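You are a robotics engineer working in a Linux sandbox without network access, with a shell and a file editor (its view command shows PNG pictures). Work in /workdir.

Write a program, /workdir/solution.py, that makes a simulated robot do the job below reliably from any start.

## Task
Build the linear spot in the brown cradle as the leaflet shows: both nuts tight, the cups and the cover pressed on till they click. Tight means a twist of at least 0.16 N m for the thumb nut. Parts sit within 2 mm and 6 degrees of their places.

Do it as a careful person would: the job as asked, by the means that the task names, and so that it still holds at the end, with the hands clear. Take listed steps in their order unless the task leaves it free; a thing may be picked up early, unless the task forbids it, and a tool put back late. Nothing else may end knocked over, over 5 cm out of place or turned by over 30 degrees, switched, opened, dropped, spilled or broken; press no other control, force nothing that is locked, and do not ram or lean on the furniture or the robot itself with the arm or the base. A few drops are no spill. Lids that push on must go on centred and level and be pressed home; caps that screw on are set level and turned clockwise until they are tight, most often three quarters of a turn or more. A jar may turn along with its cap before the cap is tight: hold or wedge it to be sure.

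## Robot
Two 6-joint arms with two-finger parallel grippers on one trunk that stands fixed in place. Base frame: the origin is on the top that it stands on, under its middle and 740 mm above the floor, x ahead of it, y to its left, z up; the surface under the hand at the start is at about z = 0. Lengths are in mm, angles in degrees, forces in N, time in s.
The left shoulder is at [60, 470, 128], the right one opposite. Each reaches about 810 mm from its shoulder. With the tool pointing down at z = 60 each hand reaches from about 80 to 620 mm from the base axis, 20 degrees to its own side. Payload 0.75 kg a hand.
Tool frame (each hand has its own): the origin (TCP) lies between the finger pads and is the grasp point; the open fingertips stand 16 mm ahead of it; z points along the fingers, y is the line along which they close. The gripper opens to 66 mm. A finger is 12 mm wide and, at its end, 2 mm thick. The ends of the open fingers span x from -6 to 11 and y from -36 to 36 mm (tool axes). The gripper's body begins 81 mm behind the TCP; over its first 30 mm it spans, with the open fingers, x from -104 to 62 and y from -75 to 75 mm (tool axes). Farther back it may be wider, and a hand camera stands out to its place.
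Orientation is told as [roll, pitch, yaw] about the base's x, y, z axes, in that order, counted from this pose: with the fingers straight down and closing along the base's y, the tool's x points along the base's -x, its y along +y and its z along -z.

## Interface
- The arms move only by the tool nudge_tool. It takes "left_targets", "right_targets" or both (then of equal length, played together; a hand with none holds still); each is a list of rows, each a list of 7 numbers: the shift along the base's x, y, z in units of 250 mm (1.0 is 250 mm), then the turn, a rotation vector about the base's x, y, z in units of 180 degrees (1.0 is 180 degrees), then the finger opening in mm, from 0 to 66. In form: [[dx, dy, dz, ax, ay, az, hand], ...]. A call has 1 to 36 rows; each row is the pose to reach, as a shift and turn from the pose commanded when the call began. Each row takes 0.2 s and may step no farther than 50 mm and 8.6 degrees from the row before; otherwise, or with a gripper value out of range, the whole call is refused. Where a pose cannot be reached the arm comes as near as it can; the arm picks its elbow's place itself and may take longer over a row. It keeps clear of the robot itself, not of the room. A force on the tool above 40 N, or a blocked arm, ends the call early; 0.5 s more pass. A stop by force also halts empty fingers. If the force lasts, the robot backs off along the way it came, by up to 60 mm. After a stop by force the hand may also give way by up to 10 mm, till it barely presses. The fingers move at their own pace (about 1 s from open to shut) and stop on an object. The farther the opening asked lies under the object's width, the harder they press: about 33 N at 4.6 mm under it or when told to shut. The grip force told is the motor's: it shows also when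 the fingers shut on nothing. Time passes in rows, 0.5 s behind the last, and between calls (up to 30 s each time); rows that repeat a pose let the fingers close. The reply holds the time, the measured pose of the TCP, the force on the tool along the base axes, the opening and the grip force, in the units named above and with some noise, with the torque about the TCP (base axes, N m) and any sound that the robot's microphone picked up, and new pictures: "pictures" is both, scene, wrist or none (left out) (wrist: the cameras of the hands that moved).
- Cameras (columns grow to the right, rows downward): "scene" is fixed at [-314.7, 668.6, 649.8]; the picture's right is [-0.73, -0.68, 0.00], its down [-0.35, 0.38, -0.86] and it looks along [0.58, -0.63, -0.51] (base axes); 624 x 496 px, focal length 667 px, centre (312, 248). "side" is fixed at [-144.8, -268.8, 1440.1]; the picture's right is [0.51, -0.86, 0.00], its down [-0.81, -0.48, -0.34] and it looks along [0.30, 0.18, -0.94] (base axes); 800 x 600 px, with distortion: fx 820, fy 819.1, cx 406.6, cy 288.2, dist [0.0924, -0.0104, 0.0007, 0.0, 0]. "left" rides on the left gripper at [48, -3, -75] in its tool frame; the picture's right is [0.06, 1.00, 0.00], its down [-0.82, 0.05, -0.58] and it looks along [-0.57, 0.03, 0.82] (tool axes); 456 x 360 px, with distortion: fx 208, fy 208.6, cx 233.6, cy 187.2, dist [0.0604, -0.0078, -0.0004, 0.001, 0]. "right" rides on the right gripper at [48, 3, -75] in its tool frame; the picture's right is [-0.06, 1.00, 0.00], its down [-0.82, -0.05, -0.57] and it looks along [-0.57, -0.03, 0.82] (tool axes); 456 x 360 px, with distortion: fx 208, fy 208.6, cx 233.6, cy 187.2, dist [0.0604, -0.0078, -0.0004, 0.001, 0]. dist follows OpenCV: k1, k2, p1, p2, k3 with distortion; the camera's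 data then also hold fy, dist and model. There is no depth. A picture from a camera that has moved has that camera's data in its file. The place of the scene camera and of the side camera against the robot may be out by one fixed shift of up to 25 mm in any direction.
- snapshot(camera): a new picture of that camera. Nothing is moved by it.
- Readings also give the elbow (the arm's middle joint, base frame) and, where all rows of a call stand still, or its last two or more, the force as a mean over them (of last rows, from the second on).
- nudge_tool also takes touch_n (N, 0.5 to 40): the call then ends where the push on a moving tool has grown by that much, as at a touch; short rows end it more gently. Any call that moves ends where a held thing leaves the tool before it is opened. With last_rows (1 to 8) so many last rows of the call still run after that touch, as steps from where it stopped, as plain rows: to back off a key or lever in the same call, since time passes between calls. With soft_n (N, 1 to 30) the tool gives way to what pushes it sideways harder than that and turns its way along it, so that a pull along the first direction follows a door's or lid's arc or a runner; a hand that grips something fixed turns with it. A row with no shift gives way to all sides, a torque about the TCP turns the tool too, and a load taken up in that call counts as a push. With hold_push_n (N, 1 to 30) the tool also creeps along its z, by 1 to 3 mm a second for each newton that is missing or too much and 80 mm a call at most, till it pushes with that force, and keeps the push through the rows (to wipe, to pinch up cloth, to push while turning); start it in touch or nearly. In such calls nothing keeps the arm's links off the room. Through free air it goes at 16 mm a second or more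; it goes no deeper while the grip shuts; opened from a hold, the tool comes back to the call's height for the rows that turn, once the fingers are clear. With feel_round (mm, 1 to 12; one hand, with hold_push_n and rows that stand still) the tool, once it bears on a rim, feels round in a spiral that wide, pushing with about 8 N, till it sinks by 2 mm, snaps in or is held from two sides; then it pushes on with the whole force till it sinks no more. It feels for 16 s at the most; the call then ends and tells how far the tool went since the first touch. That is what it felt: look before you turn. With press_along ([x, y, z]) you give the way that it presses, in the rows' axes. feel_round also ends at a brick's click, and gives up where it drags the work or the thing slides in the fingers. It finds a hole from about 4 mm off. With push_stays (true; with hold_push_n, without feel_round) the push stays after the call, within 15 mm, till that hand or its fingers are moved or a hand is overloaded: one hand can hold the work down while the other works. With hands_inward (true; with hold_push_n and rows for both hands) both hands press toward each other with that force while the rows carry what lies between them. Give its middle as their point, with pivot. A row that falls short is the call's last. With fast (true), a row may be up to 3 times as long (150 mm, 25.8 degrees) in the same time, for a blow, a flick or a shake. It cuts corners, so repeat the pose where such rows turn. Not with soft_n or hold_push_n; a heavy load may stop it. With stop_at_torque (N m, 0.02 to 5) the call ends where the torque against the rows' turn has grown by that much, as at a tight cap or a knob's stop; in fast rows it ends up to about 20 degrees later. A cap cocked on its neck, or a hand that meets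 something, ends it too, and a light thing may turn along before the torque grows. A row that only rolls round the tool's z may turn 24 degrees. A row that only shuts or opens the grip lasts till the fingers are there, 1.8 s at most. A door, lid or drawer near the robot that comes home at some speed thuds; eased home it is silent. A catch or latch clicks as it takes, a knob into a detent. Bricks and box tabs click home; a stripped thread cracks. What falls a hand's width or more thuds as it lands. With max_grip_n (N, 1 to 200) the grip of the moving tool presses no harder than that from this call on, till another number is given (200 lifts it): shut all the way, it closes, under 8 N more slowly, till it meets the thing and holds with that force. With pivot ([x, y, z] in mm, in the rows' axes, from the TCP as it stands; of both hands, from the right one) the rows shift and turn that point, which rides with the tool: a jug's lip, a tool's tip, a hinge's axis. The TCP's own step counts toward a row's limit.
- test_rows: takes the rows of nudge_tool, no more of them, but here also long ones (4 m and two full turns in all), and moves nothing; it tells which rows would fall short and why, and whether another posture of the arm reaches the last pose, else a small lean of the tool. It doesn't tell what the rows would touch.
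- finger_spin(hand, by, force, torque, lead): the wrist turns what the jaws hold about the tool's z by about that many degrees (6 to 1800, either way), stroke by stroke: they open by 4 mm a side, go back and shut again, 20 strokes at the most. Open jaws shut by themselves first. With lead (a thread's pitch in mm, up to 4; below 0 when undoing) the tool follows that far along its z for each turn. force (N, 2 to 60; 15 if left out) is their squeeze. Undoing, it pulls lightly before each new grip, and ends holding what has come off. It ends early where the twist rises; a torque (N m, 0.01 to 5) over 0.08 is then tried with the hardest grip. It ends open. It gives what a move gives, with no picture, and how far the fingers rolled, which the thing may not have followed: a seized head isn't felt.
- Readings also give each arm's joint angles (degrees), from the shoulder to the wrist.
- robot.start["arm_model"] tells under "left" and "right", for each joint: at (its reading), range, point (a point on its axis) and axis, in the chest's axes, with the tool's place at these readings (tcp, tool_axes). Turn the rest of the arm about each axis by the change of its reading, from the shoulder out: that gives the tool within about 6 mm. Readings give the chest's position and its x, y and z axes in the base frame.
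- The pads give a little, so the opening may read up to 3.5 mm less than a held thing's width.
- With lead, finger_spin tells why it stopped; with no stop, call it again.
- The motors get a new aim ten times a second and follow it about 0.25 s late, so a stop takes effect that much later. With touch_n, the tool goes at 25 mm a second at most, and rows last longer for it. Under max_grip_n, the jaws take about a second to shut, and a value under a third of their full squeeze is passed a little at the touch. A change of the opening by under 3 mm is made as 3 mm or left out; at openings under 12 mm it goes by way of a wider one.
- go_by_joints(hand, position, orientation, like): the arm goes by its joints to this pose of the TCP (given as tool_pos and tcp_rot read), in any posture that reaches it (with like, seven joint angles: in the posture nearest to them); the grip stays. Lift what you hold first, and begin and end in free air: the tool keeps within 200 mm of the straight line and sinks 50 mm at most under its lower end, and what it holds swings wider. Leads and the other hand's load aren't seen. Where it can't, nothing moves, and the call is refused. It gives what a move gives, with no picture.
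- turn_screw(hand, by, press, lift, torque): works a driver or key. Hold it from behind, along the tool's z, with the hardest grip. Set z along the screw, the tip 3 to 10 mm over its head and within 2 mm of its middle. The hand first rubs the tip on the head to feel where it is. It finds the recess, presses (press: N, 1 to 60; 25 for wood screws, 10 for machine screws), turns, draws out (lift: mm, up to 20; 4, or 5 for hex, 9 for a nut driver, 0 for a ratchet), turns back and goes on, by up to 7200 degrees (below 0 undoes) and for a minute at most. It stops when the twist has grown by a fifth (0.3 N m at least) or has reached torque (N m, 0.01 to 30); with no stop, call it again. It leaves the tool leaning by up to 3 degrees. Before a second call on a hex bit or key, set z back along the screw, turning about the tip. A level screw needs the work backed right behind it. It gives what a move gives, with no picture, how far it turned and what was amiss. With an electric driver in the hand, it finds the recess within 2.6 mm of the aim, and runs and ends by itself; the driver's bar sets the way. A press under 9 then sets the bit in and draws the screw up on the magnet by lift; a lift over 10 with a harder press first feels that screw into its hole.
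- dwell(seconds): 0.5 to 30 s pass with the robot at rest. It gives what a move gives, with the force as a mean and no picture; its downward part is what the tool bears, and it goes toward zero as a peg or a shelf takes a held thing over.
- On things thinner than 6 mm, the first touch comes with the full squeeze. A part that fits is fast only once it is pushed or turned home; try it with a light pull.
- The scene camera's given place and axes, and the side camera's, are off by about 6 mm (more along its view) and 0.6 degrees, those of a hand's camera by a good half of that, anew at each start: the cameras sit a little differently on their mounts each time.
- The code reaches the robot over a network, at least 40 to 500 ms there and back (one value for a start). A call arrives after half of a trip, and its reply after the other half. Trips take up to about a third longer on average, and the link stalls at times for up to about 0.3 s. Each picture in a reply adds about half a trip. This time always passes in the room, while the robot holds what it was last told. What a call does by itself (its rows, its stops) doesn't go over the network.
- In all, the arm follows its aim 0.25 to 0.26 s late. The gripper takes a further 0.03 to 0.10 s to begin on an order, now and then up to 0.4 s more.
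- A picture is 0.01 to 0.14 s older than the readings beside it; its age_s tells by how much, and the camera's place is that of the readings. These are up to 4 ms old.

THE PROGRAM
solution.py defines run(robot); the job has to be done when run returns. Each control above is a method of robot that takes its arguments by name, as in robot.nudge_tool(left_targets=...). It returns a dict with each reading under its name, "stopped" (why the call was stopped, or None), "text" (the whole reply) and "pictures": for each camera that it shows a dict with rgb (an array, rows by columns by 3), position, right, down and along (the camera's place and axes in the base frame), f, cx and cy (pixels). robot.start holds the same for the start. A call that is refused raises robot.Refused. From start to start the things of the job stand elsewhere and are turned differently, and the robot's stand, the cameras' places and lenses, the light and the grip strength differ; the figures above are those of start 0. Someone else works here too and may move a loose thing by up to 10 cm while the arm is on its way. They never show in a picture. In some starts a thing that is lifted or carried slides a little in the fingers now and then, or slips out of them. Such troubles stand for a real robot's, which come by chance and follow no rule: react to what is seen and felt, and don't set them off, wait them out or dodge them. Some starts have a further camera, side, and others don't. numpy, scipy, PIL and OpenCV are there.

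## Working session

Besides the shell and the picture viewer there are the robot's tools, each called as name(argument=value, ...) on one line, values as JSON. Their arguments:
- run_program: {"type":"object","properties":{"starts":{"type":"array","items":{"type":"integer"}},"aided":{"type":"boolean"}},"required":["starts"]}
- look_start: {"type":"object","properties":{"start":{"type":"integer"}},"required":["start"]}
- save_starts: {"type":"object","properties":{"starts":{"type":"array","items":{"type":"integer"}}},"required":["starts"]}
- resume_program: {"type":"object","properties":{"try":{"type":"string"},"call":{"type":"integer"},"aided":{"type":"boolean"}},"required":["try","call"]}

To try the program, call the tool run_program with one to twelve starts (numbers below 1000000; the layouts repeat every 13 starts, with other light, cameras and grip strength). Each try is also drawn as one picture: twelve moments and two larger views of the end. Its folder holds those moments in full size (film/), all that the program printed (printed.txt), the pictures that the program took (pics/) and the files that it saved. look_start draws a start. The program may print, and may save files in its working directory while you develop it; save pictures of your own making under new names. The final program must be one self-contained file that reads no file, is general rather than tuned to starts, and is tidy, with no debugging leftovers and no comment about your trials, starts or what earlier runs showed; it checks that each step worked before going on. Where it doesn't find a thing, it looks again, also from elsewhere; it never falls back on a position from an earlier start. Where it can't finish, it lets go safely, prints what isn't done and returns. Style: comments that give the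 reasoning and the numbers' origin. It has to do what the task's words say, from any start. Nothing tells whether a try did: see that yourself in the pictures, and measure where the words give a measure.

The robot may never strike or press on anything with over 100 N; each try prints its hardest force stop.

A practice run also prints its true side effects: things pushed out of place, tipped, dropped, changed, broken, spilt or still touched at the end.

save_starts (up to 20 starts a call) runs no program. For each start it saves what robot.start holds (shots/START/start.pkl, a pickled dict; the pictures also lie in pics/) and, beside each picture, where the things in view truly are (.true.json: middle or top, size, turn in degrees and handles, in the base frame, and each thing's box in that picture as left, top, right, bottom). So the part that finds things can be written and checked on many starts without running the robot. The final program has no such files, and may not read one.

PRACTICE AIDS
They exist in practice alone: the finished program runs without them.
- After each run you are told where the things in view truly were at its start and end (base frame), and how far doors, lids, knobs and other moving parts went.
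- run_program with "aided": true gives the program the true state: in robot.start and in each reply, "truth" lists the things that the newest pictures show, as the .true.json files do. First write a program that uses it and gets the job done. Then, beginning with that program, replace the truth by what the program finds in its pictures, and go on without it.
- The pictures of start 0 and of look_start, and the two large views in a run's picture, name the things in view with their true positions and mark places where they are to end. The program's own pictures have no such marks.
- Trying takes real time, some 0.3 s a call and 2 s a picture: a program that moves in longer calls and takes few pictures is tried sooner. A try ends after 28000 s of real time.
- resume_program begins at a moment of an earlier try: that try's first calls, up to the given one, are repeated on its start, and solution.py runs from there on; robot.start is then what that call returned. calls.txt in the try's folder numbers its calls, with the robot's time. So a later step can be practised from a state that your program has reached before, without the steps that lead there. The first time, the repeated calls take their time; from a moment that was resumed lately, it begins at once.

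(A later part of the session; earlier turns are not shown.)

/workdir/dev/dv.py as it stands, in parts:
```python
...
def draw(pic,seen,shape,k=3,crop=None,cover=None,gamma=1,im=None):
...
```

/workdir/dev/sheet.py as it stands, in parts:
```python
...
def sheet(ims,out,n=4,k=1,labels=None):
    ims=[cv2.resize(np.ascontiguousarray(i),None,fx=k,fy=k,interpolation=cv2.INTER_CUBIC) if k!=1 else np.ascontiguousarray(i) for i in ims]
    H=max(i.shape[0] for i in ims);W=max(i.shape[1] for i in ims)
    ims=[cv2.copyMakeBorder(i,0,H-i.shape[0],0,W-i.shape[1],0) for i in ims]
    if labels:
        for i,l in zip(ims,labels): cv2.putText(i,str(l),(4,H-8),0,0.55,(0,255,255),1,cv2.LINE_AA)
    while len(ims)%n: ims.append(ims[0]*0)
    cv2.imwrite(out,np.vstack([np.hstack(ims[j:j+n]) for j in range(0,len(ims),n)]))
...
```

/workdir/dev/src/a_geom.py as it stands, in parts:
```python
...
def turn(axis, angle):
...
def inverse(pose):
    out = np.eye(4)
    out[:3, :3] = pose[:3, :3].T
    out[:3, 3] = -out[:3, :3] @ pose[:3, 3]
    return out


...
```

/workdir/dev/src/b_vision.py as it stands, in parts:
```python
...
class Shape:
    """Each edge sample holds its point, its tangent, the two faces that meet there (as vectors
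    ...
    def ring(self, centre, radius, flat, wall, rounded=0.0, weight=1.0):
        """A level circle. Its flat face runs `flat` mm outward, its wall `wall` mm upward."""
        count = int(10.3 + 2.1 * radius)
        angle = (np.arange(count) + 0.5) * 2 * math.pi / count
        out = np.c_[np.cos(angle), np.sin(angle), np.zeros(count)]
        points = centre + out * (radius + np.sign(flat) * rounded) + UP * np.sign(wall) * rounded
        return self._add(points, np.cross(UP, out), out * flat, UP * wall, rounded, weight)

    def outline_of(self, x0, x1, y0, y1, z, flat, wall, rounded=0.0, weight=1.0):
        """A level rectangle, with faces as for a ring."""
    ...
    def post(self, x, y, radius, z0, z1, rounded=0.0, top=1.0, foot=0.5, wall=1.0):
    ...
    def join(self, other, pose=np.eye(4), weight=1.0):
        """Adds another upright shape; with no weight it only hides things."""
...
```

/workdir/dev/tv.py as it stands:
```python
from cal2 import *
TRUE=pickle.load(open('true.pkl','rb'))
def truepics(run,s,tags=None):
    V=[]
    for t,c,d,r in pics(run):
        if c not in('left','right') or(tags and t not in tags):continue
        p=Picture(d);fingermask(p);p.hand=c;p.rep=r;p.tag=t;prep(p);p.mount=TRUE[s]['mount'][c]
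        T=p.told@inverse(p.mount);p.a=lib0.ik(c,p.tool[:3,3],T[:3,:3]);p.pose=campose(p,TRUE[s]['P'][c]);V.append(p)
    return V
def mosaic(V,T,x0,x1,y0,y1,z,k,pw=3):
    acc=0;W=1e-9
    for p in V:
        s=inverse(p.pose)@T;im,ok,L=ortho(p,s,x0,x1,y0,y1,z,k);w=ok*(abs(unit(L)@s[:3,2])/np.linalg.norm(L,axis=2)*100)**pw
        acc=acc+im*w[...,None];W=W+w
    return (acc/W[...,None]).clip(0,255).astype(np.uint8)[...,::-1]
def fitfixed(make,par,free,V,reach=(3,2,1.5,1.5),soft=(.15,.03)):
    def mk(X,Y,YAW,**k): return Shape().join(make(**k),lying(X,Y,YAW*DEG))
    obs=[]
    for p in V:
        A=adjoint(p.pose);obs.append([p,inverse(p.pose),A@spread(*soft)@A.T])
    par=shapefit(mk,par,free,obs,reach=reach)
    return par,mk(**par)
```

View /workdir/dev/v/a.png

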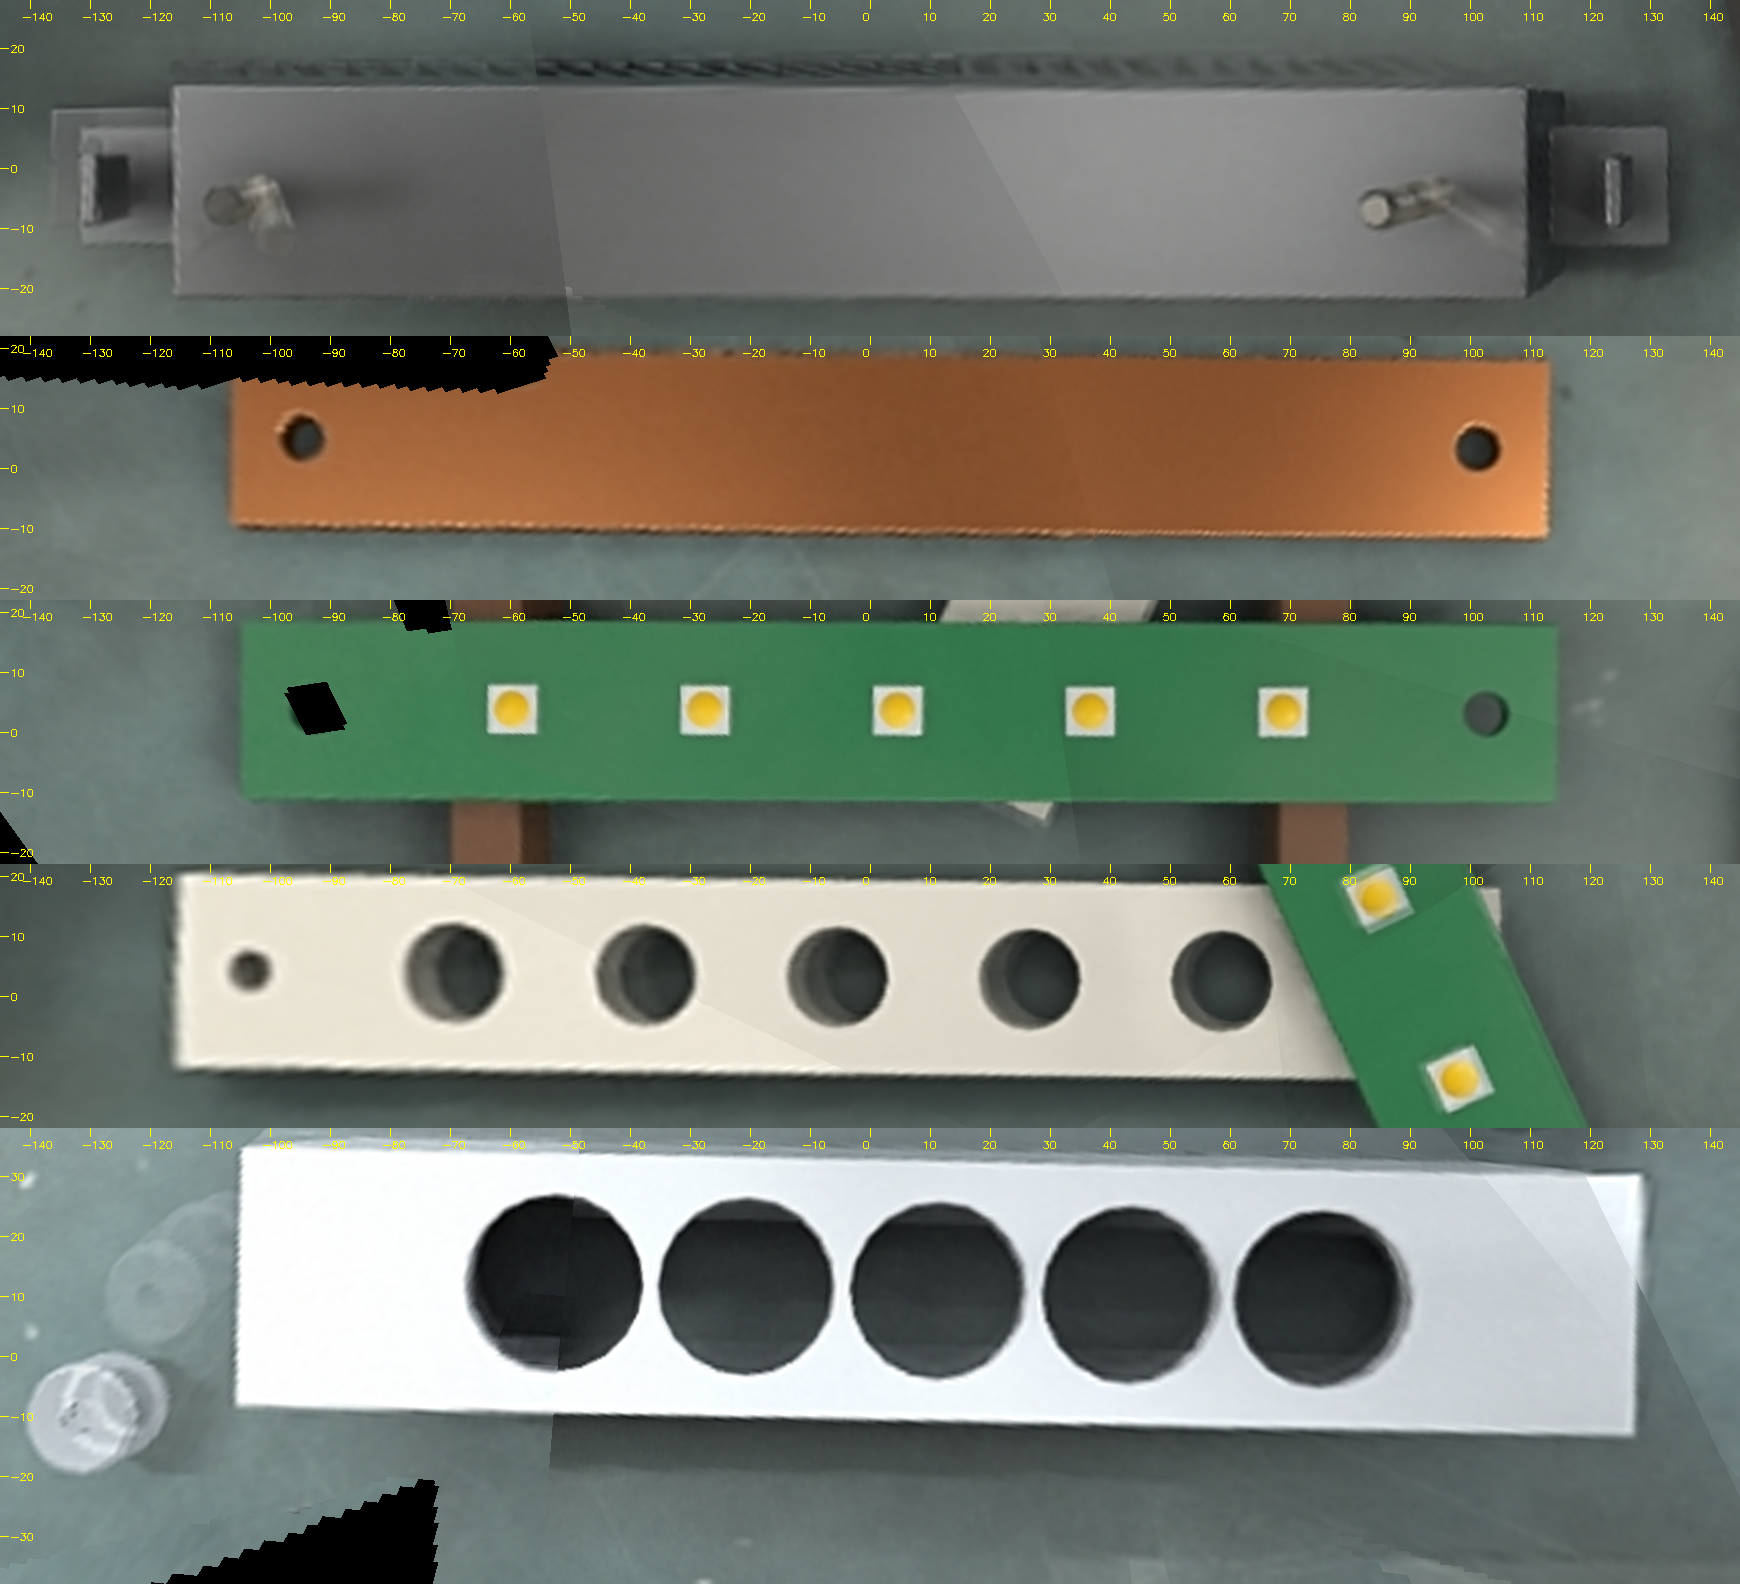

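```bash
cd /workdir/dev; cat > t.py <<'E'
from tv import *
V=truepics('../runs/003_start0',0);V6=truepics('../runs/006_start0',0,['cal'])
def tg(*t):return [p for p in V if p.tag in t]
def near(x,y,d):return [p for p in V6 if np.linalg.norm(p.pose[:3,3]-(x,y,0))<d]
CELLS=(-64,-32,0,32,64)
def sink(L=113,W=18,H=30,sx=98,sr=3,sh=54,lx=135,lw=11,lz=14,tx=126,tt=1.5,tw=6,tz=30,r=.3):
    s=Shape().box(-L,L,-W,W,0,H,foot=.2,upright=.3)
    for k in(0,1):
        e=Shape().post(sx,0,sr,H,sh,foot=0).box(L-2,lx,-lw,lw,lz-3,lz,foot=0).box(tx-tt,tx+tt,-tw,tw,lz,tz,foot=0)
        s.join(e,turn('z',k*math.pi))
    return s
def plate(L,W,z0,z1,hx,hr,cr=0,led=0,lz=1):
    s=Shape().box(-L,L,-W,W,z0,z1)
    if hr:
        for x in(-hx,hx):s.ring((x,0,z1),hr,5,-20)
    for x in CELLS:
        if cr:s.ring((x,0,z1),cr,3,-20)
        if led:s.outline_of(x-led,x+led,-led,led,z1+lz,-2,-20)
    return s
def cup(R=14,H=20,ri=12.5,rb=10.3,r=.4):return Shape().post(0,0,R,0,H,r).ring((0,0,H),ri,1.4,-20,weight=.5)
def lens(R=10,H=15,h=6,rb=7.8,r=.5):return Shape().post(0,0,R,h,H,r).post(0,0,rb,0,h,r,top=0)
def nut(R=11.3,H=14,hr=3,r=.7):return Shape().post(0,0,R,0,H,r).ring((0,0,H),hr,7,-20)
def clip(a=5.5,b=11,H=16,sa=1.8,sb=6.6):return Shape().box(-a,a,-b,b,0,H,foot=.7,upright=.7).outline_of(-sa,sa,-sb,sb,H,3.5,-20)
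ims=[]
def go(make,par,free,G,show=2,k=4):
    print(make.__name__,end=' ')
    par,sh=fitfixed(make,par,['X','Y']+(['YAW'] if make not in(cup,lens,nut) else []),G,(8,6,4,2.5))
    par,sh=fitfixed(make,par,['X','Y']+(['YAW'] if make not in(cup,lens,nut) else [])+free,G,(3,3,2,1.5,1.5))
    for p in G[:show]:ims.append(draw(p,inverse(p.pose),sh,k,8,gamma=.7))
    return par
go(sink,dict(X=77,Y=217,YAW=77,L=113,W=18,H=30,sx=98,sr=3,sh=54,lx=135,lw=11,lz=15,tx=127,tt=1.4,tw=6,tz=28),['L','W','H','sx','sr','sh','lx','lw','lz','tx','tt','tw','tz'],tg('sink'),0)
go(plate,dict(X=220,Y=325,YAW=-98,L=110,W=15,z0=0,z1=4,hx=98,hr=3.7),['L','W','z1','hx','hr'],tg('bar'),0)
go(plate,dict(X=362,Y=293,YAW=-90,L=110,W=15,z0=14,z1=16,hx=98,hr=3.7,led=4,lz=1),['L','W','z1','hx','hr','led','lz'],tg('strip','carrier'),0)
go(plate,dict(X=450,Y=235,YAW=155,L=110,W=16,z0=0,z1=8,hx=98,hr=3.7,cr=8.3),['W','z1','hx','hr','cr'],tg('strip','carrier')+near(450,235,250),0)
go(plate,dict(X=435,Y=-307,YAW=89,L=116.5,W=21.5,z0=0,z1=38,hx=0,hr=0,cr=14.5),['L','W','z1','cr'],tg('cover'),0)
go(cup,dict(X=325,Y=-279,YAW=0,R=14,H=20,ri=12.5),['R','H','ri'],tg('cup')+near(325,-279,200),k=5)
go(lens,dict(X=467,Y=-465,YAW=0,R=10,H=15,h=6,rb=7.8),['R','H','h','rb'],tg('lens','cover'),k=5)
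go(nut,dict(X=268,Y=158,YAW=0,R=11.3,H=14,hr=3),['R','H','hr'],tg('nut','cradle')+near(268,158,200),k=5)
for dx in(14,):go(clip,dict(X=292-dx*.19,Y=-386+dx*.98,YAW=-79,a=5.5,b=11,H=16,sa=1.8,sb=6.6),['a','b','H','sa','sb'],tg('clip'),3,k=5)
sheet(ims,'v/a.png',5)
E
python3 t.py
```

```text
sink rms 0.522 X=77.42(0.09) Y=216.74(0.09) YAW=76.96(0.03)
rms 0.270 X=77.24(0.10) Y=216.75(0.10) YAW=76.96(0.03) L=112.77(0.11) W=17.47(0.04) H=29.24(0.24) sx=97.80(0.10) sr=2.72(0.04) sh=53.23(0.25) lx=135.25(0.35) lw=10.81(0.20) lz=13.73(0.83) tx=127.10(0.12) tt=1.21(0.05) tw=5.74(0.13) tz=28.45(0.27)
plate rms 0.269 X=220.63(0.14) Y=325.19(0.15) YAW=-98.55(0.06)
rms 0.157 X=221.27(0.26) Y=325.39(0.20) YAW=-98.57(0.06) L=111.73(0.74) W=14.97(0.19) z1=0.72(1.17) hx=99.70(0.64) hr=3.71(0.06)
plate rms 0.196 X=362.44(0.09) Y=292.24(0.09) YAW=-90.21(0.03)
rms 0.129 X=362.47(0.09) Y=292.24(0.10) YAW=-90.22(0.03) L=109.97(0.24) W=14.89(0.06) z1=15.64(0.33) hx=98.19(0.19) hr=3.75(0.05) led=4.05(0.02) lz=0.86(0.30)
plate rms 0.162 X=450.55(0.08) Y=233.86(0.08) YAW=154.39(0.03)
rms 0.108 X=450.57(0.09) Y=233.87(0.08) YAW=154.39(0.03) W=16.05(0.03) z1=7.99(0.12) hx=97.86(0.19) hr=3.19(0.11) cr=8.34(0.02)
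plate rms 0.292 X=436.19(0.10) Y=-306.71(0.10) YAW=88.77(0.02)
rms 0.177 X=436.26(0.10) Y=-306.61(0.10) YAW=88.77(0.02) L=116.49(0.08) W=21.62(0.03) z1=37.98(0.08) cr=14.68(0.02)
cup rms 0.593 X=324.31(0.14) Y=-281.34(0.13)
rms 0.247 X=323.75(0.16) Y=-281.66(0.13) R=13.62(0.06) H=19.88(0.18) ri=11.98(0.08)
lens rms 0.510 X=465.18(0.13) Y=-467.82(0.13)
rms 0.206 X=465.20(0.16) Y=-467.90(0.14) R=10.41(0.06) H=14.76(0.22) h=5.78(0.34) rb=7.00(0.29)
nut rms 0.476 X=268.09(0.08) Y=157.44(0.09)
rms 0.267 X=268.22(0.09) Y=157.46(0.09) R=10.77(0.05) H=14.00(0.13) hr=3.29(0.04)
clip rms 0.581 X=287.30(0.11) Y=-375.19(0.10) YAW=-79.55(0.37)
rms 0.192 X=287.30(0.12) Y=-374.88(0.11) YAW=-78.95(0.29) a=6.40(0.04) b=10.91(0.05) H=15.58(0.15) sa=2.09(0.04) sb=6.60(0.08)
```

View /workdir/dev/v/a.png

```text
read_image /workdir/dev/v/a.png failed: ret.returncode=1, ret.stderr=b'convert: the picture is 11400x3600 pixels; each side may be at most 4096\n'
```

```bash
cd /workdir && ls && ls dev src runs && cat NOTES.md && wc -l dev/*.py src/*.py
```

```text
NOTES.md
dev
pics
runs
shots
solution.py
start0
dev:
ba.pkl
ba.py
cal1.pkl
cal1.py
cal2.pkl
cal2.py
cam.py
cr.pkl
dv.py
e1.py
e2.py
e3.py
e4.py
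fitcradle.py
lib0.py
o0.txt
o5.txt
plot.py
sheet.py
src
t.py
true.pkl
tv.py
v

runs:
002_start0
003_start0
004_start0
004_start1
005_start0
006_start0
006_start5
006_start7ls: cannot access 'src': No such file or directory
```

```bash
cd /workdir && cat src/a_geom.py src/b_vision.py
```

```text
cat: src/a_geom.py: No such file or directory
cat: src/b_vision.py: No such file or directory
```

```bash
cd /workdir && cat dev/lib0.py dev/dv.py dev/tv.py dev/sheet.py
```

```text
import numpy as np, pickle, math
from scipy.spatial.transform import Rotation as Rot
R0=np.diag([-1.,1,-1])
def rpy(r,p,y): return Rot.from_euler('xyz',[r,p,y],degrees=True).as_matrix()@R0
class Bot:
    def __init__(s,robot):
        s.r=robot; s.last=robot.start; s.log=[]
        s.cp={h:np.array(robot.start[h+'_tool_pos'],float) for h in('left','right')}
        s.cR={h:rpy(*robot.start[h+'_tcp_rot']) for h in('left','right')}
        s.g={h:66. for h in('left','right')}
    def pos(s,h): return np.array(s.last[h+'_tool_pos'],float)
    def rot(s,h): return rpy(*s.last[h+'_tcp_rot'])
    def rec(s,tag,rep):
        s.last=rep; s.log.append((tag,{k:v for k,v in rep.items()},{h:(s.cp[h].copy(),s.cR[h].copy()) for h in s.cp})); return rep
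    def move(s,h,p=None,R=None,g=None,step=30,astep=7,hold=0,tag='',**kw):
        p=s.cp[h] if p is None else np.array(p,float); R=s.cR[h] if R is None else R
        g=s.g[h] if g is None else g
        d=p-s.cp[h]; w=Rot.from_matrix(R@s.cR[h].T).as_rotvec(degrees=True)
        n=max(1,math.ceil(np.linalg.norm(d)/step),math.ceil(np.linalg.norm(w)/astep)); n=min(n,36-hold)
        rows=[[*(d*k/n/250),*(w*k/n/180),g] for k in range(1,n+1)]
        rows+=[rows[-1]]*hold
        kw.setdefault('pictures','none')
        rep=s.r.nudge_tool(**{h+'_targets':[[float(x) for x in r] for r in rows]},**kw)
        s.cp[h]=p;s.cR[h]=R;s.g[h]=g
        if rep['stopped']: print('STOP',tag,rep['stopped'])
        return s.rec(tag,rep)
    def snap(s,c,tag=''):
        return s.rec(tag,s.r.snapshot(camera=c))['pictures'][c]
    def save(s,n='log.pkl'): pickle.dump(s.log,open(n,'wb'))
SH={'left':np.array([60,470,128.]),'right':np.array([60,-470,128.])}
def reach(h,p,R):
    return np.linalg.norm(np.array(p)-R[:,2]*200-SH[h])
def toolR(yaw,tilt=0,roll=0):
    # yaw: heading of camera's forward; tilt: fingers lean forward
    return (Rot.from_euler('z',yaw,degrees=True)*Rot.from_euler('y',-tilt,degrees=True)*Rot.from_euler('x',roll,degrees=True)).as_matrix()@R0
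CAMP=np.array([48,0,-75.])
def lookpose(target,yaw,tilt,dist,off=15):
    # target seen 'off' degrees from tool z toward the camera's axis
    R=toolR(yaw,tilt); a=np.radians(off)
    d=R@np.array([-np.sin(a),0,np.cos(a)])
    return np.array(target,float)-d*dist-R@CAMP,R
def Rz(a): c,s=math.cos(a),math.sin(a); return np.array([[c,-s,0],[s,c,0],[0,0,1.]])
def Ry(a): c,s=math.cos(a),math.sin(a); return np.array([[c,0,s],[0,1,0],[-s,0,c]])
UP=np.array([59.55,0,300.]);FORE=300.;HAND=199.75
def fk(h,a):
    A=Rz(a[0]);B=A@Ry(a[1]+a[2]);R=B@Rz(a[3])@Ry(a[4])@Rz(a[5])
    return SH[h]+A@Ry(a[1])@UP+B[:,2]*FORE+R[:,2]*HAND,R
def ik(h,p,R):
    w=np.array(p)-R[:,2]*HAND-SH[h]; a0=math.atan2(w[1],w[0]); r=math.hypot(w[0],w[1]); d=np.linalg.norm(w); L=np.linalg.norm(UP); o=math.atan2(UP[0],UP[2])
    e=math.acos(np.clip((d*d-L*L-FORE*FORE)/(2*L*FORE),-1,1))
    a1=math.atan2(r,w[2])-math.atan2(FORE*math.sin(e),L+FORE*math.cos(e))-o; a2=e+o
    M=(Rz(a0)@Ry(a1+a2)).T@R
    a4=math.acos(np.clip(M[2,2],-1,1)); a3=math.atan2(M[1,2],M[0,2]); a5=math.atan2(M[2,1],-M[2,0])
    return np.array([a0,a1,a2,a3,a4,a5])
def joints(h,rep):
    q=np.radians(np.array(rep[h+'_joint angles']))[[0,1,3,4,5,6]]
    return q*([-1,1,1,-1,1,-1] if h=='left' else 1)
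import sys,os,pickle,glob
HERE=os.path.dirname(os.path.abspath(__file__))
PIXEL_MIDDLE=0.5
for f in sorted(glob.glob(HERE+'/src/[a-f]_*.py')): exec(compile(open(f).read(),f,'exec'))
from sheet import sheet,pics
import lib0
def draw(pic,seen,shape,k=3,crop=None,cover=None,gamma=1,im=None):
    if im is None: im=cv2.resize((255*(pic.rgb[:,:,::-1]/255)**gamma).astype(np.uint8),None,fx=k,fy=k,interpolation=cv2.INTER_CUBIC)
    m=Marks(pic,seen,shape,cover)
    if len(m.points):
        m.search(3);gap,tr=m.match(seen,.7)
        for p,g,t in zip(m.pixels,gap,tr):
            cv2.circle(im,tuple(np.round(((p+.5)*k-.5)*8).astype(int)),9,(0,255,0) if (abs(g)<.9 and t>.03) else (255,0,255),-1,cv2.LINE_AA,3)
    if crop and len(m.points):
        lo=np.maximum(((m.pixels.min(0)-crop)*k).astype(int),0);hi=((m.pixels.max(0)+crop)*k).astype(int)
        im=im[lo[1]:hi[1],lo[0]:hi[0]]
    return im
def shapefit(make,par,free,obs,its=4,reach=(4,2.5,1.5,1.5),doubt=spread(30,10),tie=None,verbose=True):
    """obs: list of [pic, seen]; fits params 'free' and a pose per picture."""
    par=dict(par)
    for rc in reach:
        sh=make(**par);n=len(free);H=np.eye(n)*1e-2;g=np.zeros(n);tot=0;ss=0
        alt=[make(**{**par,k:par[k]+1e-4}) for k in free]
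        for o in obs:
            pic=o[0];d=o[2] if len(o)>2 else doubt
            f=Fit([(pic,np.eye(4))],sh,o[1],d,(rc,));seen=f.pose
            if len(o)<=2:o[1]=seen
            m=Marks(pic,seen,sh)
            if len(m.points)<10: continue
            m.search(rc+1);gap,tr=m.match(seen,max(.6,rc*.5));A=m.slopes(seen);w=tr*m.weights/.25
            eye=inverse(seen)[:3,3];B=np.zeros((len(gap),n));P0=sh.facing(eye)[0]
            for j,s2 in enumerate(alt):
                P1=s2.facing(eye)[0]
                if P1.shape==P0.shape:B[:,j]=(np.clip((P1-P0)[m.index]/1e-4,-5,5)*A[:,:3]).sum(1)
            AW=A.T*w;pr=np.linalg.inv(d);S=np.linalg.inv(AW@A+pr);C=AW@B
            ga=AW@gap-(pr@to_twist(inverse(o[1])@seen))
            H+=(B.T*w)@B-C.T@S@C;g+=(B.T*w)@gap-C.T@S@ga;tot+=w.sum();ss+=w@gap**2
        dx=np.linalg.solve(H,g)
        for k,d in zip(free,dx):par[k]+=d
    sd=np.sqrt(np.diag(np.linalg.inv(H)))
    if verbose:print('rms %.3f'%np.sqrt(ss/tot),' '.join('%s=%.2f(%.2f)'%(k,par[k],s) for k,s in zip(free,sd)))
    return par
def ortho(pic,seen,x0,x1,y0,y1,z,k):
    gx,gy=np.meshgrid(x0+(np.arange(int((x1-x0)*k))+.5)/k,y1-(np.arange(int((y1-y0)*k))+.5)/k)
    L=carry(seen,np.dstack([gx,gy,gx*0+z]));px=pic.project(L)
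    return pic.sample(px),pic.shows(px),L
def grid(im,x0,y1,k,step=10):
    im=np.ascontiguousarray(im)
    for x in np.arange(np.ceil(x0/step)*step,x0+im.shape[1]/k,step):
        u=int((x-x0)*k);cv2.line(im,(u,0),(u,8),(0,255,255));cv2.putText(im,'%g'%x,(u-8,20),0,.35,(0,255,255))
    for y in np.arange(np.floor(y1/step)*step,y1-im.shape[0]/k,-step):
        v=int((y1-y)*k);cv2.line(im,(0,v),(8,v),(0,255,255));cv2.putText(im,'%g'%y,(10,v+4),0,.35,(0,255,255))
    return im
from cal2 import *
TRUE=pickle.load(open('true.pkl','rb'))
def truepics(run,s,tags=None):
    V=[]
    for t,c,d,r in pics(run):
        if c not in('left','right') or(tags and t not in tags):continue
        p=Picture(d);fingermask(p);p.hand=c;p.rep=r;p.tag=t;prep(p);p.mount=TRUE[s]['mount'][c]
        T=p.told@inverse(p.mount);p.a=lib0.ik(c,p.tool[:3,3],T[:3,:3]);p.pose=campose(p,TRUE[s]['P'][c]);V.append(p)
    return V
def mosaic(V,T,x0,x1,y0,y1,z,k,pw=3):
    acc=0;W=1e-9
    for p in V:
        s=inverse(p.pose)@T;im,ok,L=ortho(p,s,x0,x1,y0,y1,z,k);w=ok*(abs(unit(L)@s[:3,2])/np.linalg.norm(L,axis=2)*100)**pw
        acc=acc+im*w[...,None];W=W+w
    return (acc/W[...,None]).clip(0,255).astype(np.uint8)[...,::-1]
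def fitfixed(make,par,free,V,reach=(3,2,1.5,1.5),soft=(.15,.03)):
    def mk(X,Y,YAW,**k): return Shape().join(make(**k),lying(X,Y,YAW*DEG))
    obs=[]
    for p in V:
        A=adjoint(p.pose);obs.append([p,inverse(p.pose),A@spread(*soft)@A.T])
    par=shapefit(mk,par,free,obs,reach=reach)
    return par,mk(**par)
import pickle,cv2,numpy as np,sys
def sheet(ims,out,n=4,k=1,labels=None):
    ims=[cv2.resize(np.ascontiguousarray(i),None,fx=k,fy=k,interpolation=cv2.INTER_CUBIC) if k!=1 else np.ascontiguousarray(i) for i in ims]
    H=max(i.shape[0] for i in ims);W=max(i.shape[1] for i in ims)
    ims=[cv2.copyMakeBorder(i,0,H-i.shape[0],0,W-i.shape[1],0) for i in ims]
    if labels:
        for i,l in zip(ims,labels): cv2.putText(i,str(l),(4,H-8),0,0.55,(0,255,255),1,cv2.LINE_AA)
    while len(ims)%n: ims.append(ims[0]*0)
    cv2.imwrite(out,np.vstack([np.hstack(ims[j:j+n]) for j in range(0,len(ims),n)]))
def pics(run):
    L=pickle.load(open(run+'/log.pkl','rb'))
    return [(t,c,p,r) for t,r,_ in L for c,p in (r.get('pictures') or {}).items()]
```

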